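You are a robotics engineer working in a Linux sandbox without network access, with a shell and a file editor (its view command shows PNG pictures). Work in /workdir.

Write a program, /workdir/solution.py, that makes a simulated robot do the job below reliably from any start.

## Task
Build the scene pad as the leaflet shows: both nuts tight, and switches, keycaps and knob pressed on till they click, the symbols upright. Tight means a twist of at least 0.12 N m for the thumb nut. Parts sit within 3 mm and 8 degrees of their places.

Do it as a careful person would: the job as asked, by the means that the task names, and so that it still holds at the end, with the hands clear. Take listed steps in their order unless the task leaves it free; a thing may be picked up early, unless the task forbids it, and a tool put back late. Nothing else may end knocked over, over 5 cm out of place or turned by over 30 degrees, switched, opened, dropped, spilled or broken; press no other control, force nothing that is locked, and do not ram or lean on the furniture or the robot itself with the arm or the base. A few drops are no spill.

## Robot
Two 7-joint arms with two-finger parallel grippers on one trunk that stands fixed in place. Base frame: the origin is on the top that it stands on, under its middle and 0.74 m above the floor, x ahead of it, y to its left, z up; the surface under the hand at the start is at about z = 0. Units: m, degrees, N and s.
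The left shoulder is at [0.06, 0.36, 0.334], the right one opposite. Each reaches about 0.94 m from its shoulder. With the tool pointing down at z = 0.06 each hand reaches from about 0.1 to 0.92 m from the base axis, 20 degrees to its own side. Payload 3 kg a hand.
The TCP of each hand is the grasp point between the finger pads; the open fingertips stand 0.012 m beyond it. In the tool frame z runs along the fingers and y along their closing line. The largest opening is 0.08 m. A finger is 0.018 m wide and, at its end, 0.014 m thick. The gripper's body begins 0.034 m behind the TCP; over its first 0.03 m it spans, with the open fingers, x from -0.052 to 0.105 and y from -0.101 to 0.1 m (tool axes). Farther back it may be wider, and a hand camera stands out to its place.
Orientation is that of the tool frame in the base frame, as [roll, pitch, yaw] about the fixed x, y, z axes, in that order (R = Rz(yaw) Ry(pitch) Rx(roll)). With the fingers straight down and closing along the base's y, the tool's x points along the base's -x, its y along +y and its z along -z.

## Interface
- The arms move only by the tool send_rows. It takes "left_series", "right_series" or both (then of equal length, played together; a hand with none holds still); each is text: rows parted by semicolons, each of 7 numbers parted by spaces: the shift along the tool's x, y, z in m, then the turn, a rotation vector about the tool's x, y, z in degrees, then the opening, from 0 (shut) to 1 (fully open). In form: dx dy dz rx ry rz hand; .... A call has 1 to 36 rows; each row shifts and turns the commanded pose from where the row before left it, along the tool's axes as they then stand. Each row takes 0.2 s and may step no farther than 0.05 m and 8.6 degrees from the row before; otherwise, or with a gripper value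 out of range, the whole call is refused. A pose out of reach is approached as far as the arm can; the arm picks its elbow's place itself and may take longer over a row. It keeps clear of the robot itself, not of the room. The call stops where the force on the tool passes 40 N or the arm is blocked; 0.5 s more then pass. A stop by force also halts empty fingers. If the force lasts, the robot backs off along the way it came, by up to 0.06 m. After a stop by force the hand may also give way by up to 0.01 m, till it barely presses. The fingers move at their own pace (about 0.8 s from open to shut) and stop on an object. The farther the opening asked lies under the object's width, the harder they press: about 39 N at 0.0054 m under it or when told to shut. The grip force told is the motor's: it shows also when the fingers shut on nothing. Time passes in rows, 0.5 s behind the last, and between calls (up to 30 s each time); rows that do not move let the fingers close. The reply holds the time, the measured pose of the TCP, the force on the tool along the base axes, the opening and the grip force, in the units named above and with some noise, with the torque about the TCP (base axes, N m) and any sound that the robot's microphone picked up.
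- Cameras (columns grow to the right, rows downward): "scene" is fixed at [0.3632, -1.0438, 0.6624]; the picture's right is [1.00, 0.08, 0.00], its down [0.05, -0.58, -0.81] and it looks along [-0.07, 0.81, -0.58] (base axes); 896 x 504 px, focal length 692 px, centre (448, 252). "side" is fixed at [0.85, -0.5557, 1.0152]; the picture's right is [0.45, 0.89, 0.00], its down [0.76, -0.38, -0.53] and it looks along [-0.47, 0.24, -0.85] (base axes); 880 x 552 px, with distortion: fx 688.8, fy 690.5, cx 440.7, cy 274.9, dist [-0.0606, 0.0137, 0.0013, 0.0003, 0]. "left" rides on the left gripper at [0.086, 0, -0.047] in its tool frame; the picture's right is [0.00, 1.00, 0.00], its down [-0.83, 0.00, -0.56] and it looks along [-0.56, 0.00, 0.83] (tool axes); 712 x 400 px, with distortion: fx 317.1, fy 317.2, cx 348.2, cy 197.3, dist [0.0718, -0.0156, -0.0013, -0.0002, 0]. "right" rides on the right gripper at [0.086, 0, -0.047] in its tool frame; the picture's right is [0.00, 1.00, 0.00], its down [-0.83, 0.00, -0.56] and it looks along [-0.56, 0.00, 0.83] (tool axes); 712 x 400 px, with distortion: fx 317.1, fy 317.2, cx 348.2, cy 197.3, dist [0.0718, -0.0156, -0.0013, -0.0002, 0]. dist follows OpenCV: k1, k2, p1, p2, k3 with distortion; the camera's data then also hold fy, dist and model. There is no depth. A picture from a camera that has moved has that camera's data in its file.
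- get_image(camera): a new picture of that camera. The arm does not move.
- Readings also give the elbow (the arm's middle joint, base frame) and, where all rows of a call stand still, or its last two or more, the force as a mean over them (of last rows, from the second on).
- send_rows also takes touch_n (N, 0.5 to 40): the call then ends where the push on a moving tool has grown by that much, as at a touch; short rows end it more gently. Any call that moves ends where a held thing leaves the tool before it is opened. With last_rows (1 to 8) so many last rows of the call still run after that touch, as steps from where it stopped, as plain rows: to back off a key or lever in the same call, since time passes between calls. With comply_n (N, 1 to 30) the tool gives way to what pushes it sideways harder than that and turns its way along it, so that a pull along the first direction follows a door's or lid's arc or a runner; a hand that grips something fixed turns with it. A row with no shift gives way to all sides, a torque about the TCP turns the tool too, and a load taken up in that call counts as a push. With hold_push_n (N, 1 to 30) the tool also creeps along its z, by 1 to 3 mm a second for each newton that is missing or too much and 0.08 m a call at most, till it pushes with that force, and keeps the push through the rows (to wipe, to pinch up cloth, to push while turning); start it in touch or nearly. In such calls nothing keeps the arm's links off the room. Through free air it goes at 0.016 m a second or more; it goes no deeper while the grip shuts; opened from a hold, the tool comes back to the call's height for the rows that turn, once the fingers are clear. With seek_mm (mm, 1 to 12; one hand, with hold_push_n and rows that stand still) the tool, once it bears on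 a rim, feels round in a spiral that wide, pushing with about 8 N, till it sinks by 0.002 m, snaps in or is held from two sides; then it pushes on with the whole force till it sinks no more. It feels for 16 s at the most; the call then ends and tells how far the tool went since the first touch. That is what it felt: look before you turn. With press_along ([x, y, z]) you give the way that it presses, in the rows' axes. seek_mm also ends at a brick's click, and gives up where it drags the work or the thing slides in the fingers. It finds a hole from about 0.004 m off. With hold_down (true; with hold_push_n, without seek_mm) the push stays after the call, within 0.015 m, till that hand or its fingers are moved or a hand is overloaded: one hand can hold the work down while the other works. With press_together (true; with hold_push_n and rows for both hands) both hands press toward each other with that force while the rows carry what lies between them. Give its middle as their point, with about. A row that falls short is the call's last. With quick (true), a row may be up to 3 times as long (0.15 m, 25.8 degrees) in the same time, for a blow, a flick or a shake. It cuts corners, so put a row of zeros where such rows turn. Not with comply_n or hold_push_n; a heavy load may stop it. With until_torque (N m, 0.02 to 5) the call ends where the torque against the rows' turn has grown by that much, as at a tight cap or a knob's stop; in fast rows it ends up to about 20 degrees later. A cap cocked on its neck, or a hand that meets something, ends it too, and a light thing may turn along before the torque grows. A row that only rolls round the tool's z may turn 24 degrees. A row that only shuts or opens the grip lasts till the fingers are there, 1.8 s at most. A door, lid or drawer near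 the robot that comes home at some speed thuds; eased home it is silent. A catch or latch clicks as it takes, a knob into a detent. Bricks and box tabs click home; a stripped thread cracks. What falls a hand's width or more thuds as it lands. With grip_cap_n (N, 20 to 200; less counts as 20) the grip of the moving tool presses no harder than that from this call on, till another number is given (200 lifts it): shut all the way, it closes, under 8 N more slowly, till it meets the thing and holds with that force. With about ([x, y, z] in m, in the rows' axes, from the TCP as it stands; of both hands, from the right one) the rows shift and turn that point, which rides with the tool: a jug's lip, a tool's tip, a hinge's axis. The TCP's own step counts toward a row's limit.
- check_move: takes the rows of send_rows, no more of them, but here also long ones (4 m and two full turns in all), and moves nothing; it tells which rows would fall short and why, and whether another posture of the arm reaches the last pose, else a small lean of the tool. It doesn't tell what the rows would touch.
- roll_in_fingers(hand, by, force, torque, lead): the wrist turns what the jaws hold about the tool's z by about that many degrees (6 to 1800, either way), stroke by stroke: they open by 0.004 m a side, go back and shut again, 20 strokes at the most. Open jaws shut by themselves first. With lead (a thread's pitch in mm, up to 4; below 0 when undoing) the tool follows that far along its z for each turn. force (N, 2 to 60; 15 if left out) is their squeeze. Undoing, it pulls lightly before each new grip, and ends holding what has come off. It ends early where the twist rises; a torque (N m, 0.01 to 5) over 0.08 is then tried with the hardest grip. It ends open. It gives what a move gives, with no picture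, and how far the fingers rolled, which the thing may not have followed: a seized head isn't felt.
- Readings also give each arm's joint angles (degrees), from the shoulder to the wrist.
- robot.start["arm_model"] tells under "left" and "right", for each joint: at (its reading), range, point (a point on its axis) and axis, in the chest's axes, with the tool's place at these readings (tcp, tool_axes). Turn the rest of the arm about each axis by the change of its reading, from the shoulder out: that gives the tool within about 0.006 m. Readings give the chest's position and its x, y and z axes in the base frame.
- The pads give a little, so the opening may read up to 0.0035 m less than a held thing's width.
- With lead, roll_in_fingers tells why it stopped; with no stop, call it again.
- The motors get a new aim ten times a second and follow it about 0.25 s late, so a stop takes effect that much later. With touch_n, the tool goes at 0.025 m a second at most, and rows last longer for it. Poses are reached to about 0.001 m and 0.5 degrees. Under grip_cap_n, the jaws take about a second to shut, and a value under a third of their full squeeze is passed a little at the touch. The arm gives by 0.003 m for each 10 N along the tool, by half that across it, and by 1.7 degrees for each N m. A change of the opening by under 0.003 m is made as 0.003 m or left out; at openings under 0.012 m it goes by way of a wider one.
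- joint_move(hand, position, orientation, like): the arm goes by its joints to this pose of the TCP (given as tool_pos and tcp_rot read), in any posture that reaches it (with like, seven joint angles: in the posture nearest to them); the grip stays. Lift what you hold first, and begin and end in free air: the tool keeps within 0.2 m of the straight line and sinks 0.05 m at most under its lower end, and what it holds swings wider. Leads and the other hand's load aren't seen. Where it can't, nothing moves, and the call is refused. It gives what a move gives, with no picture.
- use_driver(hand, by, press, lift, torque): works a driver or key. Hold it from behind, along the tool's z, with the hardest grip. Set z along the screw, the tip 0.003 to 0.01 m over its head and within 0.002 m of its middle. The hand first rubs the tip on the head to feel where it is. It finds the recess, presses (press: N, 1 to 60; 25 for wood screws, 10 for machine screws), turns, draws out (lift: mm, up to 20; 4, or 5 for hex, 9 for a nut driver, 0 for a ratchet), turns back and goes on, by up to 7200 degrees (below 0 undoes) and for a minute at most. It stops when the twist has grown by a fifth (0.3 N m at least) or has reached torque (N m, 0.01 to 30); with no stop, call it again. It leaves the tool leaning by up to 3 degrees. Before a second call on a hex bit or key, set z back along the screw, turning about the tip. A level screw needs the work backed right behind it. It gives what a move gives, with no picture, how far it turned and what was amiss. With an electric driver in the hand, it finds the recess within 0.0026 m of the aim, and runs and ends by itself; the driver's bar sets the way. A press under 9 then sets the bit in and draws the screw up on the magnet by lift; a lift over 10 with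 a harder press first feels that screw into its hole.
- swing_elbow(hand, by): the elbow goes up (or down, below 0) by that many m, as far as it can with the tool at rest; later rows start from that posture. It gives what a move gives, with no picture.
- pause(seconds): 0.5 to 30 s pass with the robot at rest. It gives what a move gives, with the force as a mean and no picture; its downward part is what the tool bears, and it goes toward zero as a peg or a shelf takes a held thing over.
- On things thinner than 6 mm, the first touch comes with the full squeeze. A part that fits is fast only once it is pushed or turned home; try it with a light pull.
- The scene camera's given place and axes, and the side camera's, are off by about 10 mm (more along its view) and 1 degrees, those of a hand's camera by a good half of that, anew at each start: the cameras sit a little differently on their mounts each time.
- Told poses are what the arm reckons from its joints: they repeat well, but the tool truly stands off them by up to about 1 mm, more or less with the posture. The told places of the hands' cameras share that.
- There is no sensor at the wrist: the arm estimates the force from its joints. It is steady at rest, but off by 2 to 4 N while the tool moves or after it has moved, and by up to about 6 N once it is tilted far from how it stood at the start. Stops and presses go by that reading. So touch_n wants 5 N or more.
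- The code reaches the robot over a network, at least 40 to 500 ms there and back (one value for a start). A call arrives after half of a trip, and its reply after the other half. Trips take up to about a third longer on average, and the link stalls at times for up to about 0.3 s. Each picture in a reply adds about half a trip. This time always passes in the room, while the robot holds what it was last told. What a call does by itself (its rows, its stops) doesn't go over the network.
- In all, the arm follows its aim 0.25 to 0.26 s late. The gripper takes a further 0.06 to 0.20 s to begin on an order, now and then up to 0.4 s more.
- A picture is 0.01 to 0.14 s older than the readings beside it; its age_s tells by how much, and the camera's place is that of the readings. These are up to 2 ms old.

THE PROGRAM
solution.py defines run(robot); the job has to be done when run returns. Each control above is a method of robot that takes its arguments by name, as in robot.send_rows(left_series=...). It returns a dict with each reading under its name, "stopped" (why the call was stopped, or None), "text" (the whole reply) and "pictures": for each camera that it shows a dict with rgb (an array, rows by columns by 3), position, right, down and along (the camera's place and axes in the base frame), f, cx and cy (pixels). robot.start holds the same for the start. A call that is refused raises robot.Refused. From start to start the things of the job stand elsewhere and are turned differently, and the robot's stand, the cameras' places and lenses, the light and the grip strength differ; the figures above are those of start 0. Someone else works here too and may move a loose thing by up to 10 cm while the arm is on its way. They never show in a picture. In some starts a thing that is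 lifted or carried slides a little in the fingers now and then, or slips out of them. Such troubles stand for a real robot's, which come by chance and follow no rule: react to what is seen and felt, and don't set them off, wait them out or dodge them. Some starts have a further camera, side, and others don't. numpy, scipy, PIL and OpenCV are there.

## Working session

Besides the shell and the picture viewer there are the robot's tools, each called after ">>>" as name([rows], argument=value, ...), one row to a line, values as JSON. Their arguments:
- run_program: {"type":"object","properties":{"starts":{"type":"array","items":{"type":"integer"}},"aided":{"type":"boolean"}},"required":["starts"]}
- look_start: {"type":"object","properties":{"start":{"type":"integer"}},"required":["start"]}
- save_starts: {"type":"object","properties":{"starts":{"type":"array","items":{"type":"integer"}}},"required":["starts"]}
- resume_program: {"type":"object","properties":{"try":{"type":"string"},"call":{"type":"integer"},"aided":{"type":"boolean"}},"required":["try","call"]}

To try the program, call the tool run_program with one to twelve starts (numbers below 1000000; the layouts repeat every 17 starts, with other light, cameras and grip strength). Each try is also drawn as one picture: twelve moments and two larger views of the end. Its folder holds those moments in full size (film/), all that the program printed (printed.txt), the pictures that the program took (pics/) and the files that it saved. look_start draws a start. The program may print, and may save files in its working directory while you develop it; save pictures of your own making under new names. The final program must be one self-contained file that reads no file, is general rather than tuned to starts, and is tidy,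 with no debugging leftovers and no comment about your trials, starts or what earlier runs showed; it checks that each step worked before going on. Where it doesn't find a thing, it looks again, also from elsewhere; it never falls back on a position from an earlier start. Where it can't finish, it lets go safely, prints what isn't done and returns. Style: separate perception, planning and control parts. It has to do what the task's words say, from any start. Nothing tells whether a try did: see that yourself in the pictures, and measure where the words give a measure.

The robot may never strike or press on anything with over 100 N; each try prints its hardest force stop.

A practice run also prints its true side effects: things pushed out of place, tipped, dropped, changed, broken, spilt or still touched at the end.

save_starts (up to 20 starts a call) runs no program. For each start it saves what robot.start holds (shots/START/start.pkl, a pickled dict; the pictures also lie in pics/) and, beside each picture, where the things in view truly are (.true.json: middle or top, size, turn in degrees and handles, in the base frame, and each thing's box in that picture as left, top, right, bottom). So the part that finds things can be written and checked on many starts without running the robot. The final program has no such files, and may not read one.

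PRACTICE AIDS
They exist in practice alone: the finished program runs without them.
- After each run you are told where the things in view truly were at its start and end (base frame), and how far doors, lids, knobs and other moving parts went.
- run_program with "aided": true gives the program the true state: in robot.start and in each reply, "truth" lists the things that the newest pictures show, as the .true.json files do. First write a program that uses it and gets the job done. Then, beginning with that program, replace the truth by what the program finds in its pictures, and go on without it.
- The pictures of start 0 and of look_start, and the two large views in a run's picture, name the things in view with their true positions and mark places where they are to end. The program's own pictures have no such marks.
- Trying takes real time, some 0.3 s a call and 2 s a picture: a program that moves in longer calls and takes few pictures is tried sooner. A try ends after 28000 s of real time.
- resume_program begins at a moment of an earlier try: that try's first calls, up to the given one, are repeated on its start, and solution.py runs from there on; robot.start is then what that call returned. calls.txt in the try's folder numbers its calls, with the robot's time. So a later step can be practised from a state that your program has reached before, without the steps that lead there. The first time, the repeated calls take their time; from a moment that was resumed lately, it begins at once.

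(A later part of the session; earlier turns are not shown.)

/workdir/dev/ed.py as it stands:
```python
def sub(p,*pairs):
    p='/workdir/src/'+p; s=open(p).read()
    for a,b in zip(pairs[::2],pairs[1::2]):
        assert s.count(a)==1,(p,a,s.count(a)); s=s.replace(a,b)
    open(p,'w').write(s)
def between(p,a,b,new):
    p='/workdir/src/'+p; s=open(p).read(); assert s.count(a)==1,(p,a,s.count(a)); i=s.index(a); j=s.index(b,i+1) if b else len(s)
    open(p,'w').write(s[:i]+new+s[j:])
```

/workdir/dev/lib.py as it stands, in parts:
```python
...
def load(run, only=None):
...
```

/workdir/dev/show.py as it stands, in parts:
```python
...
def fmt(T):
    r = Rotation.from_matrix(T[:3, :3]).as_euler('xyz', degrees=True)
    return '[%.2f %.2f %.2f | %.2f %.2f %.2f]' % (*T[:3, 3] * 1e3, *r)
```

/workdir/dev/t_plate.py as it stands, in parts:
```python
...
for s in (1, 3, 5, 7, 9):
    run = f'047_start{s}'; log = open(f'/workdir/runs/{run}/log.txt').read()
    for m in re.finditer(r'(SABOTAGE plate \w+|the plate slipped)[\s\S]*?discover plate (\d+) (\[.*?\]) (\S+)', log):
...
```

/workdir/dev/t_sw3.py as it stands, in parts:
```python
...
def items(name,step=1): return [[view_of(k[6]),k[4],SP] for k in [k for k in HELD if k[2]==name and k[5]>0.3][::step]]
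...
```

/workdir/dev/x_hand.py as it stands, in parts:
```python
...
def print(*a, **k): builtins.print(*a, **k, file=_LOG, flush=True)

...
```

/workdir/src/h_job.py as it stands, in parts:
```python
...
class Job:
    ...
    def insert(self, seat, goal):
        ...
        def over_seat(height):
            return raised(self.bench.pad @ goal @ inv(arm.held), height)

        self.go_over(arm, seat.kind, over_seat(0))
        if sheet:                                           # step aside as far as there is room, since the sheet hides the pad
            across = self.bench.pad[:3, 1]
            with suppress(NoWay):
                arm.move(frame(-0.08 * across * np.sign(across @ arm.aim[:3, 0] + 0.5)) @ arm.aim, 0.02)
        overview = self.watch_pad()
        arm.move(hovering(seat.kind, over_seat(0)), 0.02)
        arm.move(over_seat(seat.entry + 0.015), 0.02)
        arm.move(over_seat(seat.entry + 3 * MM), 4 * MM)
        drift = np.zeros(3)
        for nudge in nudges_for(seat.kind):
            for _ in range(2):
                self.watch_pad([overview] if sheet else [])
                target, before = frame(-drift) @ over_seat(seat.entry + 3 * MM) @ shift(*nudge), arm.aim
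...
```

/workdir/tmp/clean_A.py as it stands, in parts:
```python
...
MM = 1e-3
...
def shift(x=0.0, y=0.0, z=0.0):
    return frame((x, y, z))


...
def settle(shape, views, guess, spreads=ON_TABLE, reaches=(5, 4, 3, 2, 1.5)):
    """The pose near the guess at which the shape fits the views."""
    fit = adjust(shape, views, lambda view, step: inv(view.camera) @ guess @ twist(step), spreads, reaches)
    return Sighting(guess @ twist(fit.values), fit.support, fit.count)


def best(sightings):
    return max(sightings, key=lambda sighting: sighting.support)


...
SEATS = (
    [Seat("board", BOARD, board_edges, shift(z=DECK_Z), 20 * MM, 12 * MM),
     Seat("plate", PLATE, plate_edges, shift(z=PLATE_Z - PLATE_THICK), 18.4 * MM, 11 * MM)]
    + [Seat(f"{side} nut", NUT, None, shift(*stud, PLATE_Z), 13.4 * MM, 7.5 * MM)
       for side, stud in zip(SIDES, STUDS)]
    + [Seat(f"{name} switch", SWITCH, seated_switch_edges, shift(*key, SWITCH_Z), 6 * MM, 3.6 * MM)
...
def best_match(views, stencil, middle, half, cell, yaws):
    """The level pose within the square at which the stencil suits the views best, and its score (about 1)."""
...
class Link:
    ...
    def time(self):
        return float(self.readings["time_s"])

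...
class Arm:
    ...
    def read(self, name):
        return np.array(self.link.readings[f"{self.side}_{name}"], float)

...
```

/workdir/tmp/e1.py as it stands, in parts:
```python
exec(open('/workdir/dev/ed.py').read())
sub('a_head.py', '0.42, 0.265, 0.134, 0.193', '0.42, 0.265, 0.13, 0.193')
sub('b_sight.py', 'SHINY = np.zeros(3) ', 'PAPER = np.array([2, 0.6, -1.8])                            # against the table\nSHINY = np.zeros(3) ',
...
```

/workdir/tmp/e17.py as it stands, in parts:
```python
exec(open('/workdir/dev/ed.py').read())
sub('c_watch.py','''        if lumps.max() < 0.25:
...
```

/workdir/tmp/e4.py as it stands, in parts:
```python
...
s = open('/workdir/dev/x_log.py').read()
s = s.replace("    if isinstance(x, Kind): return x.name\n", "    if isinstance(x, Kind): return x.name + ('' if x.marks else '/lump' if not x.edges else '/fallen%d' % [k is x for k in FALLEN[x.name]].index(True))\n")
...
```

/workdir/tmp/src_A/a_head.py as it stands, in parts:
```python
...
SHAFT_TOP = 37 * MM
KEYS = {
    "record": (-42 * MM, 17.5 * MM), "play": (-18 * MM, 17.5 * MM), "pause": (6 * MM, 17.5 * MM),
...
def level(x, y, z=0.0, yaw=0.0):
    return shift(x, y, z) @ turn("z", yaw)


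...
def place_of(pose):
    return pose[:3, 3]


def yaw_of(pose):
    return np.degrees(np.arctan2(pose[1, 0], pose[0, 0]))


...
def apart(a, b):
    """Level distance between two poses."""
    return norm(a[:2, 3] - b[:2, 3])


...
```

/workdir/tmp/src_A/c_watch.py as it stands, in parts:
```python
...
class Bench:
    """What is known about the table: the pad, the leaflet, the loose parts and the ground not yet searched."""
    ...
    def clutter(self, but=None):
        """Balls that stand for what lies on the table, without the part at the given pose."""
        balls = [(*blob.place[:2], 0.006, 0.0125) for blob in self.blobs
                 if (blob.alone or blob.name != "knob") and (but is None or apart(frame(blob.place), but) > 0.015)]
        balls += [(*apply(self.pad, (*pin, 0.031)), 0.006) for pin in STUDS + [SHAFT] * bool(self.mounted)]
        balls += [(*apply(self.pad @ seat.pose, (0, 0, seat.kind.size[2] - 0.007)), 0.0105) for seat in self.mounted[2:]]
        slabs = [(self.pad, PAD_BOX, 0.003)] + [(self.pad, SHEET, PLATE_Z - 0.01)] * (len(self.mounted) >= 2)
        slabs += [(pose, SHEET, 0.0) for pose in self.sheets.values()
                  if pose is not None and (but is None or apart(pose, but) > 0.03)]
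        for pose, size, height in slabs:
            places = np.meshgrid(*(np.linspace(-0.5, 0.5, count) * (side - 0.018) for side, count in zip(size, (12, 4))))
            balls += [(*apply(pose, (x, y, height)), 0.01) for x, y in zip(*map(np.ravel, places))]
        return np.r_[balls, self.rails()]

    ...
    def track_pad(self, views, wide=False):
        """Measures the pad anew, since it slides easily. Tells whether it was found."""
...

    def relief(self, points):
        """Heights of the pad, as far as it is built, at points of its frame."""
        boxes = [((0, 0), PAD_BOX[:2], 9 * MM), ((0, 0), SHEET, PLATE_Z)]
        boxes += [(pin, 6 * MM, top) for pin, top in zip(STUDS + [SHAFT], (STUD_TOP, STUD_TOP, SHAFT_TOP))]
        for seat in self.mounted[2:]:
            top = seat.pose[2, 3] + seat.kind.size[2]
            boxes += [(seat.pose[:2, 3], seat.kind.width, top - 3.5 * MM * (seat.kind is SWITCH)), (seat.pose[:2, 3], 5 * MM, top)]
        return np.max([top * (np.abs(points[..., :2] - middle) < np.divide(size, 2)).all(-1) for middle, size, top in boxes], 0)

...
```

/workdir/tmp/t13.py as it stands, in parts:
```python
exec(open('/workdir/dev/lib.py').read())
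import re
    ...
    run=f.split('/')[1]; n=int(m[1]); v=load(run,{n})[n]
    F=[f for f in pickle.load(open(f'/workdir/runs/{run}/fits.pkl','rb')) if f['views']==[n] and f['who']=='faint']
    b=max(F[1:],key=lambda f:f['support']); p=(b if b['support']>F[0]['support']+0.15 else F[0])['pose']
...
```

```bash
cd /workdir; cat src/b_sight.py
```

```text
# ======================================================================================================
# Perception: pictures, and models of edges that are fitted to them
# ======================================================================================================

ROBOT = 2                                                   # marks the pixels that the robot may cover


class View:
    """One picture with its lens, the told pose of its camera and the correction of that pose."""

    def __init__(self, picture, fix=np.eye(4), tool=None):
        self.rgb = picture["rgb"].astype(np.float32)
        axes = np.column_stack([picture["right"], picture["down"], picture["along"]])
        self.told = frame(picture["position"], Rotation.from_matrix(axes).as_matrix())
        self.fix, self.tool = fix, tool
        self.lens = np.array([[picture["f"], 0, picture["cx"]], [0, picture.get("fy", picture["f"]), picture["cy"]],
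                              [0, 0, 1]], float)
        self.distortion = np.array(picture.get("dist", np.zeros(5)), float)
        self.hidden = np.zeros(self.rgb.shape[:2], np.uint8)

    @property
    def camera(self):
        return self.told @ self.fix

    def pixels(self, points):
        """Pixels of points given in the camera's frame."""
        x, y = np.moveaxis(points[..., :2] / np.maximum(points[..., 2:], MM), -1, 0)
        k1, k2, p1, p2, k3 = self.distortion
        r2 = np.minimum(x * x + y * y, 2.5)
        gain = 1 + r2 * (k1 + r2 * (k2 + r2 * k3))
        bent = np.stack([x * gain + 2 * p1 * x * y + p2 * (r2 + 2 * x * x),
                         y * gain + p1 * (r2 + 2 * y * y) + 2 * p2 * x * y], -1)
        return bent * np.diag(self.lens)[:2] + self.lens[:2, 2]

    def project(self, points):
        return self.pixels(apply(inv(self.camera), points))

    def sample(self, pixels, image=None):
        pixels = pixels.astype(np.float32)
        return cv2.remap(self.rgb if image is None else image, pixels[..., 0], pixels[..., 1], cv2.INTER_LINEAR,
                         borderMode=cv2.BORDER_REPLICATE)

    def shows(self, pixels, margin=4):
        size = np.array(self.hidden.shape[::-1])
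        inside = ((pixels > margin) & (pixels < size - 1 - margin)).all(-1)
        u, v = np.moveaxis(np.clip(pixels, 0, size - 1).astype(int), -1, 0)
        return inside & (self.hidden[v, u] == 0)

    def hide(self, corners, margin=3):
        """Marks what a convex body, given in the base frame, covers."""
        points = apply(inv(self.camera), np.linspace(corners[:, None], corners, 16).reshape(-1, 3))
        pixels = self.pixels(points[points[:, 2] > 0.01])
        if len(pixels):
            hull = cv2.convexHull(np.round(pixels).astype(np.int32))
            cv2.fillConvexPoly(self.hidden, hull, 1)
            cv2.polylines(self.hidden, [hull], True, 1, 2 * margin)

    def without(self, *bodies):
        view = copy.copy(self)
        view.hidden = self.hidden.copy()
        for corners in bodies:
            view.hide(corners)
        return view

    @cached_property
    def smooth(self):
        return cv2.GaussianBlur(self.rgb, (0, 0), 0.7)

    @cached_property
    def rays(self):
        """Directions, in the camera's frame, of every fourth pixel each way."""
        height, width = self.hidden.shape
        pixels = np.stack(np.meshgrid(np.arange(1.5, width, 4), np.arange(1.5, height, 4)), -1)
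        flat = cv2.undistortPoints(pixels.reshape(-1, 1, 2), self.lens, self.distortion).reshape(pixels.shape)
        return unit(np.dstack([flat, np.ones(flat.shape[:2])]))

    def hide_balls(self, balls, margin):
        middles, radii = apply(inv(self.camera), balls[:, :3]), balls[:, 3] + margin
        distances = norm(middles, axis=1)
        outside = distances > radii
        covered = self.rays @ unit(middles[outside]).T > np.sqrt(1 - (radii / distances)[outside] ** 2)
        self.hidden |= ROBOT * cv2.resize(covered.any(-1).astype(np.uint8), self.hidden.shape[::-1])

    def before_robot(self):
        """The view for a thing that is known to lie in front of the robot."""
        view = copy.copy(self)
        view.hidden = self.hidden % ROBOT
        return view

    def plan(self, image, points):
        """The image's values at points of the room, and zero where the view doesn't show them."""
        local = apply(inv(self.camera), points)
        pixels = self.pixels(local)
        shown = self.shows(pixels) & (local[..., 2] > 0.02)
        return self.sample(pixels, image) * shown.reshape(shown.shape + (1,) * (image.ndim - 2))

    @cached_property
    def tints(self):
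        """For each pixel, against the table's grey: how much lighter, redder than green and yellower than blue."""
        small = self.rgb[2::4, 2::4]
        rays = self.rays @ self.camera[:3, :3].T
        spots = place_of(self.camera) + rays * (self.camera[2, 3] / np.maximum(-rays[..., 2:], 1e-3))
        grey = (np.ptp(small, axis=2) < 0.25 * small.mean(2)) & (small.mean(2) > 55) & (self.hidden[2::4, 2::4] == 0)
        near = grey & (np.abs(spots[..., :2] - (0.25, 0)) < (0.2, 0.4)).all(-1)
        table = np.median(small[near if near.sum() > 300 else grey if grey.any() else ...].reshape(-1, 3), 0)
        mix = np.array([[1 / 3, 1 / 3, 1 / 3], [1, -1, 0], [0.5, 0.5, -1]])
        return (np.log((self.rgb + 15) / (table + 15)) @ mix.T).astype(np.float32)


# Points on edges, the edges' directions, points on their inner side, and the colour direction in which the
# inner side exceeds the outer.
Edges = namedtuple("Edges", "at along inner hue")

LIGHT = np.ones(3) / 3
DARK = -LIGHT
RED, GREEN, BLUE = np.array([1, -0.5, -0.5]), np.array([-1, 1, 0]), np.array([-1, 0, 1])
ORANGE, YELLOW = -BLUE, np.array([0.5, 0.5, -1])
PAPER = np.array([2, 0.6, -1.8])                            # against the table
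SHINY = np.zeros(3)                                         # may be lighter or darker


def join(*sets):
    return Edges(*(np.concatenate(column) for column in zip(*sets)))


def pick(edges, which):
    return Edges(*(column[which] for column in edges))


def moved(pose, edges):
    return Edges(apply(pose, edges.at), edges.along @ pose[:3, :3].T, apply(pose, edges.inner), edges.hue)


def rectangle(length, width, x=0.0, y=0.0, z=0.0):
    """Corners, counterclockwise; the measures are in mm as in all shapes below."""
    return (np.array([[-1, -1, 0], [1, -1, 0], [1, 1, 0], [-1, 1, 0]]) * [length / 2, width / 2, 0] + [x, y, z]) * MM


def square(side, x=0.0, y=0.0, z=0.0):
    return rectangle(side, side, x, y, z)


def circle(diameter, x=0.0, y=0.0, z=0.0, count=20):
    angle = (np.arange(count) + 0.5) * 2 * np.pi / count
    return (np.c_[np.cos(angle), np.sin(angle), 0 * angle] * diameter / 2 / np.cos(np.pi / count) + [x, y, z]) * MM


def strokes(starts, ends, inner, hue, spacing):
    counts = np.maximum(1, np.round(norm(ends - starts, axis=1) / (spacing * MM))).astype(int)
    k = np.repeat(np.arange(len(starts)), counts)
    share = (np.arange(len(k)) - (np.cumsum(counts) - counts)[k] + 0.5) / counts[k]
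    return Edges(starts[k] + share[:, None] * (ends - starts)[k], unit(ends - starts)[k],
                 np.broadcast_to(inner, starts.shape)[k], np.tile(np.array(hue, float), (len(k), 1)))


def outline(corners, hue, spacing, eye=None, inset=0.0):
    """Sides of a level polygon with its inside to the left; with an eye, only those that hide their wall."""
    starts, ends = corners, np.roll(corners, -1, 0)
    along = unit(ends - starts)
    left = np.cross([0, 0, 1.0], along)
    keep = np.ones(len(starts), bool) if eye is None else ((eye - starts) * left).sum(1) > 0
    return strokes((starts + inset * MM * along)[keep], (ends - inset * MM * along)[keep],
                   ((starts + ends) / 2 + MM * left)[keep], hue, spacing)


def flattened(points, eye):
    return (points - eye)[:, :2] / np.maximum(eye[2] - points[:, 2:], MM)


def silhouette(corners, hue, spacing, eye):
    """Outline of a convex body, as the eye above it sees it."""
    ring = corners[ConvexHull(flattened(corners, eye)).vertices]
    return strokes(ring, np.roll(ring, -1, 0), corners.mean(0), hue, spacing)


def silhouettes(bodies, eye):
    """Outlines of convex bodies, each with its hue, except where they lie on a nearer one or on one of the same hue."""
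    bodies, sets = sorted(bodies, key=lambda body: norm(body[0].mean(0) - eye)), []
    covers = [ConvexHull(flattened(corners, eye)).equations for corners, _ in bodies]
    for k, (corners, hue) in enumerate(bodies):
        edges = silhouette(corners, hue, 1.5, eye)
        for j, cover in enumerate(covers):
            if j < k or j > k and bodies[j][1] is hue:
                edges = pick(edges, (flattened(edges.at, eye) @ cover[:, :2].T + cover[:, 2]).max(1) > 0)
        sets.append(edges)
    return join(*sets)


def in_picture(view, edges):
    """Those of the edges (in the camera's frame) that the view shows, with their pixels and outward normals."""
    pixels = view.pixels(edges.at)
    normals = unit((view.pixels(edges.at + 0.1 * MM * edges.along) - pixels)[:, ::-1] * [1, -1])
    normals *= np.sign(((pixels - view.pixels(edges.inner)) * normals).sum(1))[:, None]
    shown = view.shows(pixels) & (edges.at[:, 2] > 0.02)
    return shown, pixels[shown], normals[shown]


def contrast(steps, hues):
    """How well colour steps suit the hues that are expected of them."""
    return np.where(hues.any(-1), (steps * hues).sum(-1), np.abs(steps.mean(-1)))


def trace(view, pixels, normals, hues, reach):
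    """Offset and strength of the steepest colour step along each normal."""
    if not len(pixels):
        return np.zeros(0), np.zeros(0)
    offsets = np.arange(-reach - 2, reach + 2.01, 0.25)
    profile = view.sample(pixels[:, None] + offsets[:, None] * normals[:, None])
    slope = contrast(-4 * gaussian_filter1d(profile, 2.5, axis=1, order=1)[:, 7:-7], hues[:, None])
    before, here, after = slope[:, :-2], slope[:, 1:-1], slope[:, 2:]
    peaks = np.where((here >= before) & (here > after), here, 0)
    top = (np.arange(len(pixels)), peaks.argmax(1))
    fine = 0.125 * (before - after)[top] / np.minimum((before - 2 * here + after)[top], -1e-6)
    return offsets[8:-8][top[1]] + np.clip(fine, -0.125, 0.125), peaks[top]


Fit = namedtuple("Fit", "values support count")
FAINT = 3.0                                                 # grey levels a pixel: weaker steps are no edges


def adjust(shape, views, in_camera, spreads, reaches):
    """Finds the values for which in_camera(view, values) lays the shape on the edges in the views.

    The values start at zero and are expected within their spreads; the search narrows through the reaches
    (pixels). The support is the share of the visible edge points that lie on an edge in the end.
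    """
    spreads = np.asarray(spreads, float)
    values = np.zeros(len(spreads))
    for reach in reaches:
        misses, slopes, count = [], [], 0
        for view in views:
            pose = in_camera(view, values * spreads)
            edges = shape(place_of(inv(pose)))
            shown, pixels, normals = in_picture(view, moved(pose, edges))
            offsets, strengths = trace(view, pixels, normals, edges.hue[shown], reach)
            found, count = strengths > FAINT, count + len(pixels)
            nudged = [view.pixels(apply(in_camera(view, (values + 1e-4 * step) * spreads), edges.at[shown][found]))
                      for step in np.eye(len(values))]
            slopes.append(((nudged - pixels[found]) * normals[found]).sum(-1).T / 1e-4)
            misses.append(-offsets[found])
        misses, slopes = np.concatenate(misses), np.concatenate(slopes)
        step = np.zeros(len(values))
        for _ in range(8):
            weights = 4 / (1 + ((misses + slopes @ step) / (0.15 * reach + 0.05)) ** 2)
            step = -np.linalg.solve(slopes.T @ (slopes * weights[:, None]) + np.eye(len(values)),
                                    slopes.T @ (weights * misses) + values)
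        values += step
    return Fit(values * spreads, (np.abs(misses + slopes @ step) < 0.6).sum() / max(count, 1), count)


Sighting = namedtuple("Sighting", "pose support count")
ON_TABLE = (3 * MM, 3 * MM, 0.7 * MM, 0.1, 0.1, 5)


def settle(shape, views, guess, spreads=ON_TABLE, reaches=(5, 4, 3, 2, 1.5)):
    """The pose near the guess at which the shape fits the views."""
    fit = adjust(shape, views, lambda view, step: inv(view.camera) @ guess @ twist(step), spreads, reaches)
    return Sighting(guess @ twist(fit.values), fit.support, fit.count)


def best(sightings):
    return max(sightings, key=lambda sighting: sighting.support)
```

```bash
cd /workdir; cat src/c_shapes.py; cat dev/show.py; nproc
```

```text
# ------------------------------------------------------------------------------------------------------
# The things' edges as an eye sees them, in frames with the origin under each thing's middle
# ------------------------------------------------------------------------------------------------------

def base_edges(eye):
    return join(outline(rectangle(175.3, 75.7, z=7.4), DARK, 4, eye, 4),
                outline(rectangle(155.7, 43.9, z=14), LIGHT, 4, eye, 1),
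                outline(rectangle(160.1, 4.3, y=-34.4, z=8.7), ORANGE, 4))


def covered_base_edges(eye):
    return join(outline(rectangle(175.3, 75.7, z=7.4), DARK, 4, eye, 4),
                outline(rectangle(160.1, 4.3, y=-34.4, z=8.7), ORANGE, 4))


def leaflet_corners(pose):
    half, depth = LEAFLET_WIDTH / 2, LEAFLET_DEPTH
    return apply(pose, [(x, y, z) for x in (-half, half) for y, z in ((0, 0), (depth, 0), (LEAFLET_LEAN, LEAFLET_HEIGHT))])


def leaflet_edges(eye):
    face = leaflet_corners(np.eye(4))[[0, 3, 5, 2]]
    return strokes(face, np.roll(face, -1, 0), face.mean(0), PAPER, 8)


def sheet_edges(thickness, hue, eye):
    edges = silhouette(np.r_[rectangle(160, 58), rectangle(160, 58, z=thickness)], hue, 4, eye)
    return pick(edges, (np.abs(edges.at[:, :2]) < np.array(SHEET) / 2 - 4 * MM).any(1))


def board_edges(eye):
    holes = [outline(circle(6, x / MM, y / MM, 1.6, 10)[::-1], GREEN, 3, eye) for x, y in STUDS]
    encoder = silhouette(np.r_[square(12, 38, 0, 1.6), square(12, 38, 0, 8)], -GREEN, 3, eye)
    return join(sheet_edges(1.6, GREEN, eye), encoder, *holes)


def plate_edges(eye):
    holes = [outline(square(14.1, x / MM, y / MM, 5)[::-1], ORANGE, 3, eye, 1.5) for x, y in KEYS.values()]
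    holes += [outline(circle(5.5, x / MM, y / MM, 5, 10)[::-1], ORANGE, 3, eye) for x, y in STUDS]
    return join(sheet_edges(5, ORANGE, eye), outline(square(15.2, 38, 0, 5)[::-1], ORANGE, 3, eye, 1.5), *holes)


NUT_BODY = np.r_[circle(17.35, z=2.2), circle(17.35, z=11)]
CAP_BODY = np.r_[square(17.8), square(15.3, z=9.4)]
KNOB_BODY = np.r_[circle(19.8, count=72), circle(19.8, z=15.2, count=72)]
NUT_BODIES = [(NUT_BODY, YELLOW), (np.r_[circle(13), circle(13, z=2.2)], YELLOW), (np.r_[circle(5.6, z=-0.1), circle(5.6)], DARK)]
SWITCH_BODIES = [(np.r_[square(11.8), square(13.6, z=1.1), square(14, z=4.9)], DARK),
                 (np.r_[square(15.6, z=5), square(15.6, z=5.8), square(12.7, z=11.4)], SHINY),
                 (np.r_[square(4, z=11.5), square(4, z=15)], RED)]


def nut_edges(eye):
    return join(silhouette(NUT_BODY, YELLOW, 3, eye), outline(circle(5.6, z=11, count=10), DARK, 3))


def nut_marks(eye):
    return join(outline(circle(17.2, z=11), SHINY, 3), outline(circle(5.6, z=11, count=16), DARK, 3))


def near_sides(side, z, hue, eye):
    """The sides of a square that face the eye; the hue is that of their outer neighbour against them."""
    return outline(square(side, z=z)[::-1], hue, 1.5, eye, 1.5)


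def stem_edges(eye):
    red = outline(square(6.65, z=11.5), RED, 1.2, inset=0.6)
    return pick(red, red.at[:, :2] @ unit(eye[:2]) > -MM)


def switch_edges(eye):
    return join(stem_edges(eye), outline(square(12.7, z=11.4), LIGHT, 1.5, inset=1), near_sides(15.6, 4.9, DARK, eye),
                near_sides(13.6, 1.1, LIGHT, eye))


def switch_marks(eye):
    return join(stem_edges(eye), near_sides(12.7, 11.5, SHINY, eye), near_sides(15.6, 4.9, DARK, eye))


def seated_switch_edges(eye):
    return join(stem_edges(eye), outline(square(12.7, z=11.4), SHINY, 1.5, inset=1), near_sides(15.6, 5, ORANGE, eye))


PLUS = np.array([(x * c - y * s, x * s + y * c, 10) for c, s in ((1, 0), (0, 1), (-1, 0), (0, -1))
                 for x, y in ((4.85, -1.4), (4.85, 1.4), (1.4, 1.4))]) * MM
# For each cap: the hue of its body against grey, the hue of its symbol against its body, and the symbol.
CAP_LOOKS = {
    "record": (RED, (0, 0.5, 0.5), [circle(8.6, z=10, count=16)]),
    "play": (GREEN, LIGHT, [np.array([(-3.3, -4.75, 10), (4.9, 0, 10), (-3.3, 4.75, 10)]) * MM]),
    "pause": (YELLOW, -YELLOW / 2, [rectangle(2.5, 8.6, x, z=10) for x in (-2.3, 2.3)]),
    "stop": (DARK, LIGHT, [square(7.5, z=10)]),
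    "plus": (BLUE, LIGHT, [PLUS]),
    "minus": (-GREEN / 2 + BLUE * 0.8, LIGHT, [rectangle(9.6, 2.75, z=10)]),
}


def symbol_edges(name, eye):
    _, ink, symbol = CAP_LOOKS[name]
    return join(*(outline(corners, ink, 1.3, inset=0.5) for corners in symbol))


def cap_edges(name, eye):
    return join(silhouette(CAP_BODY, CAP_LOOKS[name][0], 1.5, eye), symbol_edges(name, eye))


def knob_edges(eye):
    side = silhouette(KNOB_BODY, SHINY, 0.85, eye)
    return join(outline(circle(18.3, z=16, count=66), SHINY, 0.85), pick(side, side.at[:, 2] < 15 * MM))


# A kind of part: its edges, those of them that show against any background, the support that a true sighting
# has at least, its width between the fingers, its box, the number of turns about its axis that leave it the
# same, the places of the fingertips on it, and the height at which the fingers have to cover it.
Kind = namedtuple("Kind", "name edges marks sure width size turns grips waist", defaults=[0.0])


def small_kind(name, edges, marks, sure, width, height, turns, tips, waist):
    grips = [level(0, 0, tips * MM, yaw) for yaw in range(0, 360, 30 if turns == 12 else 90)]
    return Kind(name, edges, marks, sure, width * MM, np.array([width, width, height]) * MM, turns, grips, waist * MM)


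BOARD = Kind("board", board_edges, board_edges, 0.42, 12 * MM, np.array([*SHEET, BOARD_THICK]), 1,
             [level(*SHAFT, 2.8 * MM, yaw) for yaw in (90, -90)])
PLATE = Kind("plate", plate_edges, plate_edges, 0.42, SHEET[1], np.array([*SHEET, PLATE_THICK]), 1,
             [level(0, 0, 0.5 * MM, yaw) @ shift(-22 * MM) for yaw in (0, 180)])
NUT = small_kind("nut", nut_edges, nut_marks, 0.52, 17.4, 11, 12, 4.5, 7)
SWITCH = small_kind("switch", switch_edges, switch_marks, 0.58, 15.6, 15, 4, 3, 5.4)
KNOB = small_kind("knob", knob_edges, knob_edges, 0.48, 20, 16, 12, 4, 9)
CAPS = {name: small_kind(name, partial(cap_edges, name), partial(symbol_edges, name), 0.55, 18, 10, turns, 0.7, 1.5)
        for name, turns in zip(KEYS, (4, 1, 2, 4, 4, 2))}
SMALL_KINDS = {kind.name: kind for kind in (NUT, SWITCH, KNOB, *CAPS.values())}
SHEET_COLOURS = {"board": "green", "plate": "orange"}


def lump_of(kind):
    """Stands for a small part that may lie in any way, so that it has no edges to be known by."""
    return small_kind(kind.name, None, None, 0, 26, 16, 12, 0.7, 5)


def fallen(kind, edges, turns, sure=0.6):
    """Stands for a small part that has tipped over toward -x."""
    return small_kind(kind.name, edges, None, sure, kind.width / MM, kind.width / MM, turns, 0.7, 7)


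def tipped(kind, bodies, tilts):
    """The fallen kinds for a part made of these bodies, which can rest at these angles."""
    kinds = []
    for tilt in tilts:
        lie = turn("y", -tilt) @ shift(z=-kind.size[2] / 2)
        lie[2, 3] -= min(apply(lie, corners)[:, 2].min() for corners, _ in bodies)
        edges = partial(silhouettes, [(apply(lie, corners), hue) for corners, hue in bodies])
        kinds.append(fallen(kind, edges, max(kind.turns, 4) if tilt == 180 else 1))
    return kinds


KNOB_ON_SIDE = fallen(KNOB, knob_edges, 1, 0.42)
FALLEN = {"switch": tipped(SWITCH, SWITCH_BODIES, (104, 144, 180)), "nut": tipped(NUT, NUT_BODIES, (90, 180)),
          "knob": [KNOB_ON_SIDE, fallen(KNOB, knob_edges, 12, 0.4)],
          **{name: tipped(CAPS[name], [(CAP_BODY, CAP_LOOKS[name][0])], (99, 180)) for name in KEYS}}


# A place in the pad: the part's edges and pose there, how high over it the part can first touch, and under
# which height it has found its way in.
Seat = namedtuple("Seat", "label kind edges pose entry entered")
SEATS = (
    [Seat("board", BOARD, board_edges, shift(z=DECK_Z), 20 * MM, 12 * MM),
     Seat("plate", PLATE, plate_edges, shift(z=PLATE_Z - PLATE_THICK), 18.4 * MM, 11 * MM)]
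    + [Seat(f"{side} nut", NUT, None, shift(*stud, PLATE_Z), 13.4 * MM, 7.5 * MM)
       for side, stud in zip(SIDES, STUDS)]
    + [Seat(f"{name} switch", SWITCH, seated_switch_edges, shift(*key, SWITCH_Z), 6 * MM, 3.6 * MM)
       for name, key in KEYS.items()]
    + [Seat(f"{name} cap", CAPS[name], partial(symbol_edges, name), shift(*key, 27.1 * MM), 4 * MM, 2.9 * MM)
       for name, key in KEYS.items()]
    + [Seat("knob", KNOB, knob_edges, shift(*SHAFT, 27 * MM), 10 * MM, 8 * MM)])


def unhidden(edges, eye, corners):
    """Those of the edges that no upright box with these corners hides from the eye."""
    ends = (np.array([corners.min(0), corners.max(0)])[:, None] - edges.at) / (eye - edges.at + 1e-9)
    return pick(edges, np.maximum(ends.min(0).max(1), 0) >= ends.max(0).min(1))


def built_edges(seats, eye):
    """The plate and the small parts on it, in the pad's frame."""
    shaft = box_corners(shift(*SHAFT), (6 * MM, 6 * MM, SHAFT_TOP))
    sets = []
    for seat in (seat for seat in seats[1:] if seat.kind is not NUT):
        edges = moved(seat.pose, seat.edges(eye - place_of(seat.pose)))
        if seat.kind is PLATE:                              # the base's stripe blurs the plate's front edge
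            edges = unhidden(pick(edges, edges.at[:, 1] > MM - SHEET[1] / 2), eye, shaft)
        for other in seats[2:]:
            if other is not seat:
                edges = unhidden(edges, eye, box_corners(other.pose, other.kind.size, 0.3 * MM))
        sets.append(edges)
    return join(*sets)


def box_corners(pose, size, margin=0.0):
    length, width, height = np.asarray(size) / MM + margin / MM * np.array([2, 2, 1])
    return apply(pose, np.r_[rectangle(length, width), rectangle(length, width, z=height)])


def overlay(v, pose, shape, scale=4, pad=15, box=None):
    T = inv(v.camera) @ pose
    e = moved(T, shape(place_of(inv(T))))
    shown, uv, n = in_picture(v, e)
    h, w = v.rgb.shape[:2]
    if not len(uv): return v.rgb.astype(np.uint8)
    a = np.clip(uv.min(0) - pad, 0, [w - 2, h - 2]).astype(int); b = np.clip(uv.max(0) + pad, 2, [w, h]).astype(int)
    if box: a, b = np.array(box[:2]), np.array(box[2:])
    im = cv2.resize(v.rgb[a[1]:b[1], a[0]:b[0]], None, fx=scale, fy=scale, interpolation=cv2.INTER_CUBIC).clip(0, 255).astype(np.uint8)
    off, g = trace(v, uv, n, e.hue[shown], 1.5)
    for p, o, s in zip((uv - a + 0.5) * scale - 0.5, off, g):
        cv2.circle(im, tuple(np.round(p).astype(int)), 1, (0, 255, 255) if s > FAINT and abs(o) < 0.6 else (255, 0, 255), -1)
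    return im


def contact_sheet(ims, name, cols=4):
    h = max(i.shape[0] for i in ims); w = max(i.shape[1] for i in ims)
    W = np.zeros((h * ((len(ims) + cols - 1) // cols), w * cols, 3), np.uint8)
    for j, i in enumerate(ims): W[j // cols * h:j // cols * h + i.shape[0], j % cols * w:j % cols * w + i.shape[1]] = i
    cv2.imwrite(name, W[..., ::-1])


def rectified(v, T, x0, x1, y0, y1, res, step):
    X, Y = np.meshgrid(np.arange(x0, x1, res), np.arange(y1, y0, -res))
    im = v.sample(v.project(apply(T, np.stack([X, Y, 0 * X], -1)))).astype(np.uint8)
    if step:
        o = im.copy()
        for x in np.arange(np.ceil(x0 / step) * step, x1, step):
            u = int(round((x - x0) / res)); cv2.line(o, (u, 0), (u, im.shape[0]), (0, 255, 255), 1); cv2.putText(im, '%d' % round(x * 1e3), (u + 1, 10), 0, 0.33, (255, 255, 0))
        for y in np.arange(np.ceil(y0 / step) * step, y1, step):
            u = int(round((y1 - y) / res)); cv2.line(o, (0, u), (im.shape[1], u), (0, 255, 255), 1); cv2.putText(im, '%d' % round(y * 1e3), (1, u - 1), 0, 0.33, (255, 255, 0))
        im = cv2.addWeighted(im, 0.75, o, 0.25, 0)
    return im


def fmt(T):
    r = Rotation.from_matrix(T[:3, :3]).as_euler('xyz', degrees=True)
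    return '[%.2f %.2f %.2f | %.2f %.2f %.2f]' % (*T[:3, 3] * 1e3, *r)
2
```

```bash
cd /workdir; for r in runs/052_*; do echo -n "$r: "; grep -h "fit track_pad built" $r/log.txt | sed -E 's/.*\] ([01]\.[0-9]+)\/([0-9]+) moved.*/\1/' | sort -n | awk '{a[NR]=$1} END{print NR, a[1],a[2],a[3],a[5], a[int(NR*0.1)], a[int(NR/2)]}'; done; grep -h "fit track_pad" runs/052_*/log.txt | grep -v built | sed -E 's/  fit track_pad ([a-z_]+).*\] ([01]\.[0-9]+)\/([0-9]+) moved.*/\1 \2/' | sort | awk '{s[$1]=s[$1]" "$2} END{for(k in s) print k, s[k]}'
```

```text
runs/052_start102: 64 0.69 0.70 0.74 0.79 0.80 0.93
runs/052_start104: 168 0.36 0.49 0.49 0.49 0.59 0.76
runs/052_start105: 64 0.71 0.73 0.77 0.80 0.82 0.90
runs/052_start106: 68 0.61 0.61 0.66 0.67 0.68 0.86
runs/052_start108: 65 0.37 0.68 0.68 0.69 0.72 0.92
runs/052_start110: 69 0.56 0.56 0.66 0.68 0.68 0.90
runs/052_start111: 68 0.60 0.60 0.65 0.65 0.65 0.89
runs/052_start112: 68 0.67 0.68 0.68 0.70 0.71 0.89
runs/052_start115: 62 0.72 0.75 0.76 0.82 0.83 0.94
runs/052_start116: 76 0.71 0.73 0.75 0.76 0.80 0.93
runs/052_start117: 66 0.58 0.59 0.67 0.68 0.68 0.92
runs/052_start118: 63 0.79 0.81 0.84 0.84 0.84 0.93
base_edges  0.50 0.73 0.89 0.91 0.92 0.93 0.95 0.95 0.96 0.96 0.96 0.97 0.97 0.97 0.97 0.97 0.98 0.98 0.98 0.98 0.98 0.98 0.98 0.98 0.98 0.98 0.98 0.98 0.98 0.98 0.98 0.98 0.98 0.99 0.99 0.99 0.99 0.99 0.99 0.99 0.99 0.99 0.99 0.99 0.99 0.99 0.99 0.99 0.99 0.99 0.99 1.00 1.00 1.00 1.00 1.00 1.00 1.00 1.00 1.00 1.00 1.00 1.00 1.00 1.00 1.00 1.00 1.00 1.00 1.00 1.00 1.00 1.00 1.00
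covered_base_edges  0.29 0.29 0.29 0.29 0.33 0.33 0.50 0.50 0.50 0.50 0.50 0.50 0.56 0.62 0.67 0.67 0.70 0.74 0.75 0.75 0.80 0.83 0.86 0.86 0.86 0.89 0.89 0.89 0.89 0.89 0.90 0.90 0.91 0.92 0.92 0.94 0.94 0.94 0.95 0.98 0.98 0.98 0.98 0.98 1.00 1.00 1.00 1.00 1.00 1.00 1.00 1.00 1.00
```

```bash
cd /workdir; cat > tmp/t20.py <<'EOF'
exec(open('/workdir/dev/lib.py').read())
import re
labels=[s.label for s in SEATS]
SP=(4*MM,4*MM,1.5*MM,0.3,0.3,3)
for run in sys.argv[1:]:
    fits=[f for f in pickle.load(open(f'/workdir/runs/{run}/fits.pkl','rb')) if f['who']=='track_pad']
    ks=[];k=0
    for l in open(f'/workdir/runs/{run}/log.txt'):
        m=re.match(r'> mount \((.*)\)',l)
        if m: k=labels.index(m.group(1))
        if l.startswith('  fit track_pad'): ks.append(k)
    assert len(ks)==len(fits)
    V=load(run,{v for f in fits for v in f['views']})
    out=[]
    t=time.time()
    for k,f in zip(ks,fits):
        if k<2: continue
        views=[V[n] for n in f['views']]
        edges=partial(built_edges,SEATS[:k])
        own=settle(edges,views,f['pose'],SP,(2,1.5))
        r=[settle(edges,views,f['pose']@shift(x*MM),SP,(5,3,2,1.5)) for x in (-24,24)]
        b=best(r)
        out.append((b.support-own.support,k,f['views'][-1],round(f['support'],2),round(own.support,2),round(b.support,2),own.count,b.count))
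    out.sort(reverse=True)
    print(run,len(out),'%.2fs each'%((time.time()-t)/len(out)))
    for o in out[:3]+(out[len(out)//2:len(out)//2+1]+out[-8:] if '104' in run else []): print('   %.2f'%o[0],o[1:])
EOF
(timeout 550 python tmp/t20.py 052_start104 052_start102 052_start105 052_start106 052_start108 052_start110 > tmp/o1.txt 2>&1 &
timeout 550 python tmp/t20.py 052_start111 052_start112 052_start115 052_start116 052_start117 052_start118 > tmp/o2.txt 2>&1; wait); cat tmp/o1.txt tmp/o2.txt
```

```text
052_start104 168 0.02s each
   0.52 (3, 220, np.float64(0.49), np.float64(0.48), np.float64(1.0), 99, 99)
   0.52 (3, 220, np.float64(0.49), np.float64(0.48), np.float64(1.0), 99, 99)
   0.52 (3, 111, np.float64(0.51), np.float64(0.48), np.float64(1.0), 99, 99)
   0.25 (3, 191, np.float64(0.78), np.float64(0.71), np.float64(0.96), 86, 91)
   0.19 (3, 166, np.float64(0.75), np.float64(0.72), np.float64(0.91), 72, 88)
   0.18 (3, 54, np.float64(0.76), np.float64(0.75), np.float64(0.93), 71, 87)
   0.18 (3, 49, np.float64(0.77), np.float64(0.75), np.float64(0.93), 72, 89)
   0.06 (3, 43, np.float64(0.36), np.float64(0.36), np.float64(0.41), 107, 107)
   -0.21 (2, 42, np.float64(1.0), np.float64(0.76), np.float64(0.55), 54, 40)
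   -0.43 (2, 41, np.float64(1.0), np.float64(0.81), np.float64(0.37), 62, 43)
   -0.49 (2, 40, np.float64(0.99), np.float64(0.98), np.float64(0.49), 86, 100)
   -0.54 (2, 35, np.float64(1.0), np.float64(1.0), np.float64(0.46), 107, 108)
052_start102 64 0.06s each
   -0.06 (13, 152, np.float64(0.84), np.float64(0.49), np.float64(0.43), 165, 108)
   -0.11 (10, 118, np.float64(0.83), np.float64(0.56), np.float64(0.44), 185, 97)
   -0.13 (9, 105, np.float64(0.79), np.float64(0.8), np.float64(0.66), 238, 188)
052_start105 64 0.07s each
   -0.01 (10, 135, np.float64(0.77), np.float64(0.66), np.float64(0.65), 300, 268)
   -0.03 (13, 159, np.float64(0.86), np.float64(0.49), np.float64(0.45), 148, 97)
   -0.10 (10, 134, np.float64(0.86), np.float64(0.8), np.float64(0.7), 308, 278)
052_start106 68 0.06s each
   -0.10 (10, 144, np.float64(0.88), np.float64(0.57), np.float64(0.47), 196, 101)
   -0.12 (7, 99, np.float64(0.9), np.float64(0.86), np.float64(0.74), 176, 127)
   -0.13 (11, 157, np.float64(0.92), np.float64(0.69), np.float64(0.56), 223, 133)
052_start108 65 0.07s each
   -0.03 (13, 188, np.float64(0.81), np.float64(0.43), np.float64(0.4), 159, 106)
   -0.06 (3, 55, np.float64(0.93), np.float64(0.8), np.float64(0.74), 74, 76)
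   -0.12 (9, 141, np.float64(0.72), np.float64(0.72), np.float64(0.6), 251, 184)
052_start110 69 0.06s each
   -0.03 (7, 101, np.float64(0.7), np.float64(0.68), np.float64(0.66), 165, 123)
   -0.03 (7, 101, np.float64(0.7), np.float64(0.68), np.float64(0.66), 165, 123)
   -0.07 (7, 100, np.float64(0.72), np.float64(0.74), np.float64(0.67), 170, 126)
052_start111 68 0.06s each
   -0.04 (11, 146, np.float64(0.82), np.float64(0.63), np.float64(0.59), 190, 95)
   -0.05 (11, 145, np.float64(0.82), np.float64(0.63), np.float64(0.59), 210, 111)
   -0.06 (13, 162, np.float64(0.75), np.float64(0.3), np.float64(0.25), 109, 53)
052_start112 68 0.06s each
   -0.01 (11, 142, np.float64(0.85), np.float64(0.66), np.float64(0.65), 201, 94)
   -0.09 (11, 141, np.float64(0.92), np.float64(0.68), np.float64(0.59), 223, 141)
   -0.10 (7, 96, np.float64(0.97), np.float64(0.92), np.float64(0.81), 189, 134)
052_start115 62 0.06s each
   -0.04 (13, 159, np.float64(0.75), np.float64(0.48), np.float64(0.44), 164, 109)
   -0.04 (10, 135, np.float64(0.87), np.float64(0.55), np.float64(0.51), 186, 97)
   -0.15 (9, 127, np.float64(0.9), np.float64(0.89), np.float64(0.74), 253, 188)
052_start116 76 0.06s each
   -0.01 (13, 240, np.float64(0.73), np.float64(0.44), np.float64(0.43), 153, 100)
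   -0.08 (10, 164, np.float64(0.93), np.float64(0.62), np.float64(0.54), 203, 112)
   -0.16 (9, 156, np.float64(0.84), np.float64(0.84), np.float64(0.69), 234, 181)
052_start117 66 0.07s each
   0.03 (7, 95, np.float64(0.68), np.float64(0.64), np.float64(0.67), 171, 127)
   0.02 (7, 95, np.float64(0.67), np.float64(0.64), np.float64(0.66), 171, 127)
   -0.03 (13, 152, np.float64(0.74), np.float64(0.42), np.float64(0.39), 153, 99)
052_start118 63 0.06s each
   -0.05 (3, 63, np.float64(0.98), np.float64(0.85), np.float64(0.79), 78, 77)
   -0.13 (7, 103, np.float64(0.95), np.float64(0.95), np.float64(0.83), 168, 115)
   -0.14 (9, 130, np.float64(0.91), np.float64(0.91), np.float64(0.77), 267, 203)
```

```bash
cd /workdir; cat dev/ed.py; for r in runs/052_*; do echo -n "$r: "; awk '/^> portray_pad/{f=1} /^> (find|examine)/{f=0} f&&/fit track_pad/{print}' $r/log.txt | sed -E 's/.*\] ([01]\.[0-9]+)\/([0-9]+) moved.*/\1/' | tr '\n' ' '; echo; done; grep -n "def best_match" -A32 src/c_spot.py; grep -n "track_pad" src/*.py
```

```text
def sub(p,*pairs):
    p='/workdir/src/'+p; s=open(p).read()
    for a,b in zip(pairs[::2],pairs[1::2]):
        assert s.count(a)==1,(p,a,s.count(a)); s=s.replace(a,b)
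    open(p,'w').write(s)
def between(p,a,b,new):
    p='/workdir/src/'+p; s=open(p).read(); assert s.count(a)==1,(p,a,s.count(a)); i=s.index(a); j=s.index(b,i+1) if b else len(s)
    open(p,'w').write(s[:i]+new+s[j:])
runs/052_start102: 1.00 1.00 1.00 0.95 0.86 0.95 0.94 0.83 0.91 0.83 0.91 0.86 0.94 0.93 0.99 
runs/052_start104: 1.00 0.36 0.49 
runs/052_start105: 1.00 1.00 1.00 0.97 0.95 0.94 0.91 0.84 0.87 0.89 0.84 0.86 0.86 0.94 1.00 
runs/052_start106: 0.96 0.99 1.00 0.86 0.86 0.85 0.83 0.86 0.86 0.86 0.90 0.87 0.92 0.93 0.99 
runs/052_start108: 1.00 1.00 1.00 1.00 1.00 1.00 0.97 0.94 0.92 0.91 0.88 0.98 0.95 0.94 1.00 
runs/052_start110: 0.96 1.00 0.96 0.91 1.00 0.97 0.96 0.91 0.94 0.87 0.92 0.89 0.91 0.96 0.97 
runs/052_start111: 0.96 0.98 1.00 0.92 0.86 0.84 0.84 0.91 0.89 0.88 0.88 0.91 0.92 0.95 1.00 
runs/052_start112: 0.98 0.99 1.00 0.91 0.94 0.91 0.88 0.88 0.92 0.89 0.91 0.91 0.90 0.97 1.00 
runs/052_start115: 1.00 0.98 1.00 1.00 0.99 1.00 0.98 0.95 0.92 0.94 0.91 0.92 0.93 0.96 1.00 
runs/052_start116: 1.00 1.00 1.00 0.96 0.96 0.92 0.92 0.93 0.89 0.93 0.89 0.84 0.96 0.96 1.00 
runs/052_start117: 0.97 1.00 1.00 0.94 0.99 0.94 0.96 0.95 0.92 0.87 0.91 0.91 0.89 0.97 0.99 
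runs/052_start118: 1.00 1.00 1.00 0.92 0.93 0.90 0.89 0.86 0.90 0.92 0.93 0.92 0.93 0.96 1.00 
50:def best_match(views, stencil, middle, half, cell, yaws):
51-    """The level pose within the square at which the stencil suits the views best, and its score (about 1)."""
52-    grid, maps = ground(middle, half, cell), [colour_maps(view) for view in views]
53-    layers = []
54-    for colour, _, points in stencil:
55-        spots = grid + [0, 0, points[0, 2]]
56-        seen = sum(view.plan(np.ones(view.hidden.shape, np.float32), spots) for view in views)
57-        layers.append(sum(view.plan(own[colour], spots) for view, own in zip(views, maps)) / np.maximum(seen, 1))
58-    reach = int(max(norm(points[:, :2], axis=1).max() for _, _, points in stencil) / cell) + 1
59-    winner, best_score = None, -np.inf
60-    for yaw in yaws:
61-        score = 0
62-        for layer, (_, weight, points) in zip(layers, stencil):
63-            kernel = np.zeros((2 * reach + 1,) * 2, np.float32)
64-            columns, rows = np.round(apply(turn("z", yaw), points)[:, :2] / cell).astype(int).T + reach
65-            np.add.at(kernel, (rows, columns), weight / len(points))
66-            score = score + cv2.filter2D(layer, -1, kernel, borderType=cv2.BORDER_CONSTANT)
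67-        if score.max() > best_score:
68-            winner, best_score = level(*grid[np.unravel_index(score.argmax(), score.shape)], yaw), score.max()
69-    return winner, best_score
70-
71-
72-def stripe_redness(views, base):
73-    stripe = apply(base, patch(150, 5, y=-34.4, z=8.7))[None]
74-    return max(view.plan(view.tints[..., 1], stripe).mean() for view in views)
75-
76-
77-def fit_leaflet(views, guess):
78-    return sweep(leaflet_edges, views, guess, 0.045, range(-14, 15), 2.5 * MM)[0]
79-
80-
81-def find_leaflet_and_base(views):
82-    """Their poses from views of the whole table; None for one that isn't seen."""
src/c_watch.py:174:    def track_pad(self, views, wide=False):
src/h_job.py:124:            if len(views) == 1 and not self.bench.track_pad(views, wide=True):
src/h_job.py:233:        if not self.bench.track_pad([*earlier, view]) and not self.bench.track_pad([view], wide=True):
src/h_job.py:241:            if view and (self.bench.track_pad([view]) or self.bench.track_pad([view], wide=True)):
src/h_job.py:249:        if view and self.bench.track_pad([view]):
src/h_job.py:262:            if not self.bench.track_pad([view]):
```

```bash
cd /workdir; cp -r src tmp/src_B0; cat > tmp/e18.py <<'EOF'
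exec(open('/workdir/dev/ed.py').read())
between('c_watch.py','    def track_pad(self, views, wide=False):','    def relief(self','''    def track_pad(self, views, wide=False):
        """Measures the pad anew, since it slides easily. Tells whether it was found."""
        edges, stencil = self.top
        last = level(*place_of(self.pad), yaw_of(self.pad))

        def fit(guess, reaches=(5, 3, 2, 1.5)):
            sighting = settle(edges, views, guess, (4 * MM, 4 * MM, 1.5 * MM, 0.3, 0.3, 3), reaches)
            return sighting._replace(support=sighting.support * (sighting.count > 24))

        def fit_around(guess):
            sighting = fit(guess)
            if sighting.support <= 0.7:
                sighting = fit(guess, (20, 15, 10, 7, 5, 3, 2, 1.5))
            if sighting.support < 0.85 and self.plated:     # the rows fit nearly as well when they are one key off
                sighting = preferred(sighting, best(fit(sighting.pose @ shift(x)) for x in (-KEY_PITCH, KEY_PITCH)))
            return sighting

        def search():
            return fit_around(best_match(views, stencil, place_of(last), 0.25, 3 * MM, yaw_of(last) + np.arange(-60, 61, 4))[0])

        found = search() if wide else fit_around(last)
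        if found.support < 0.65 and self.plated and not wide:
            found = preferred(found, search())
        if found.support > 0.42:
            self.pad = found.pose
        return found.support > 0.42

''')
sub('c_watch.py','''    @property
    def top(self):
        """The edges and the stencil of the pad as far as it is built."""
        if len(self.mounted) >= 2:''','''    @property
    def plated(self):
        return len(self.mounted) >= 2

    @property
    def top(self):
        """The edges and the stencil of the pad as far as it is built."""
        if self.plated:''',
"* (len(self.mounted) >= 2)","* self.plated")
sub('b_sight.py','''    return max(sightings, key=lambda sighting: sighting.support)''','''    return max(sightings, key=lambda sighting: sighting.support)


def preferred(sighting, rival):
    """The sighting, unless its rival is clearly better."""
    return rival if rival.support > sighting.support + 0.15 else sighting''')
sub('a_head.py','''KEYS = {''','''KEY_PITCH = 24 * MM
KEYS = {''')
EOF
python tmp/e18.py
cat > tmp/t21.py <<'EOF'
exec(open('/workdir/dev/lib.py').read())
import re
labels=[s.label for s in SEATS]
rng=np.random.default_rng(1)
tot={}
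for run in sys.argv[1:]:
    fits=[f for f in pickle.load(open(f'/workdir/runs/{run}/fits.pkl','rb')) if f['who']=='track_pad']
    ks=[];k=0;over=False
    for l in open(f'/workdir/runs/{run}/log.txt'):
        m=re.match(r'> mount \((.*)\)',l)
        if m: k=labels.index(m.group(1))
        if l.startswith('> portray'): over=True
        if l.startswith(('> find','> examine')): over=False
        if l.startswith('  fit track_pad'): ks.append((k,over))
    sel=[(k,o,f) for (k,o),f in zip(ks,fits) if k>=2 and f['support']>0.8 and (o or rng.random()<0.25)]
    V=load(run,{v for k,o,f in sel for v in f['views']})
    for k,o,f in sel:
        views=[V[n] for n in f['views']]
        for rep in range(2):
            b=Bench(np.eye(4),f['pose']); b.mounted=SEATS[:k]
            d=rng.uniform(3,40)*MM; a=rng.uniform(0,6.28); y=rng.uniform(-15,15)
            b.pad=f['pose']@level(d*np.cos(a),d*np.sin(a),0,y)
            t=time.process_time(); ok=b.track_pad(views); t=time.process_time()-t
            good=apart(b.pad,f['pose'])<1.5*MM
            key=('overview' if o else 'close', 'right' if ok and good else 'WRONG' if ok else 'lost')
            tot.setdefault(key,[]).append(t)
            if ok and not good: print(run,k,o,f['views'],fmt(inv(f['pose'])@b.pad))
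for k,v in sorted(tot.items()): print(k,len(v),'%.2fs'%np.mean(v))
EOF
(timeout 550 python tmp/t21.py 052_start102 052_start105 052_start106 052_start108 052_start110 > tmp/o1.txt 2>&1 &
timeout 550 python tmp/t21.py 052_start111 052_start112 052_start115 052_start116 052_start117 > tmp/o2.txt 2>&1; wait); cat tmp/o1.txt tmp/o2.txt
```

```text
052_start106 4 False [64] [0.17 6.27 -0.10 | -0.06 -0.08 -0.01]
052_start108 3 False [55] [23.99 -0.01 -0.02 | 0.00 0.01 -0.01]
052_start110 4 False [64] [-24.17 0.01 -0.09 | -0.01 0.26 0.01]
('close', 'WRONG') 3 0.21s
('close', 'lost') 40 0.46s
('close', 'right') 41 0.35s
('overview', 'right') 150 0.22s
052_start112 3 False [51] [28.20 -0.03 0.12 | 0.06 -0.33 -0.11]
052_start112 3 False [51] [48.03 -0.03 0.11 | -0.00 -0.09 -0.02]
052_start112 7 False [96] [-24.10 -0.07 0.16 | -0.09 -0.10 -0.06]
052_start116 10 False [163] [3.09 0.04 -0.39 | 0.15 0.30 0.05]
052_start117 2 False [48] [32.45 -0.20 0.25 | -0.13 -0.07 -0.01]
052_start117 2 False [48] [-23.92 0.10 -0.11 | 0.07 -0.14 -0.10]
052_start117 16 False [189] [-2.07 -0.14 -1.61 | 0.33 -0.01 0.74]
('close', 'WRONG') 7 0.31s
('close', 'lost') 31 0.37s
('close', 'right') 54 0.30s
('overview', 'right') 150 0.22s
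```

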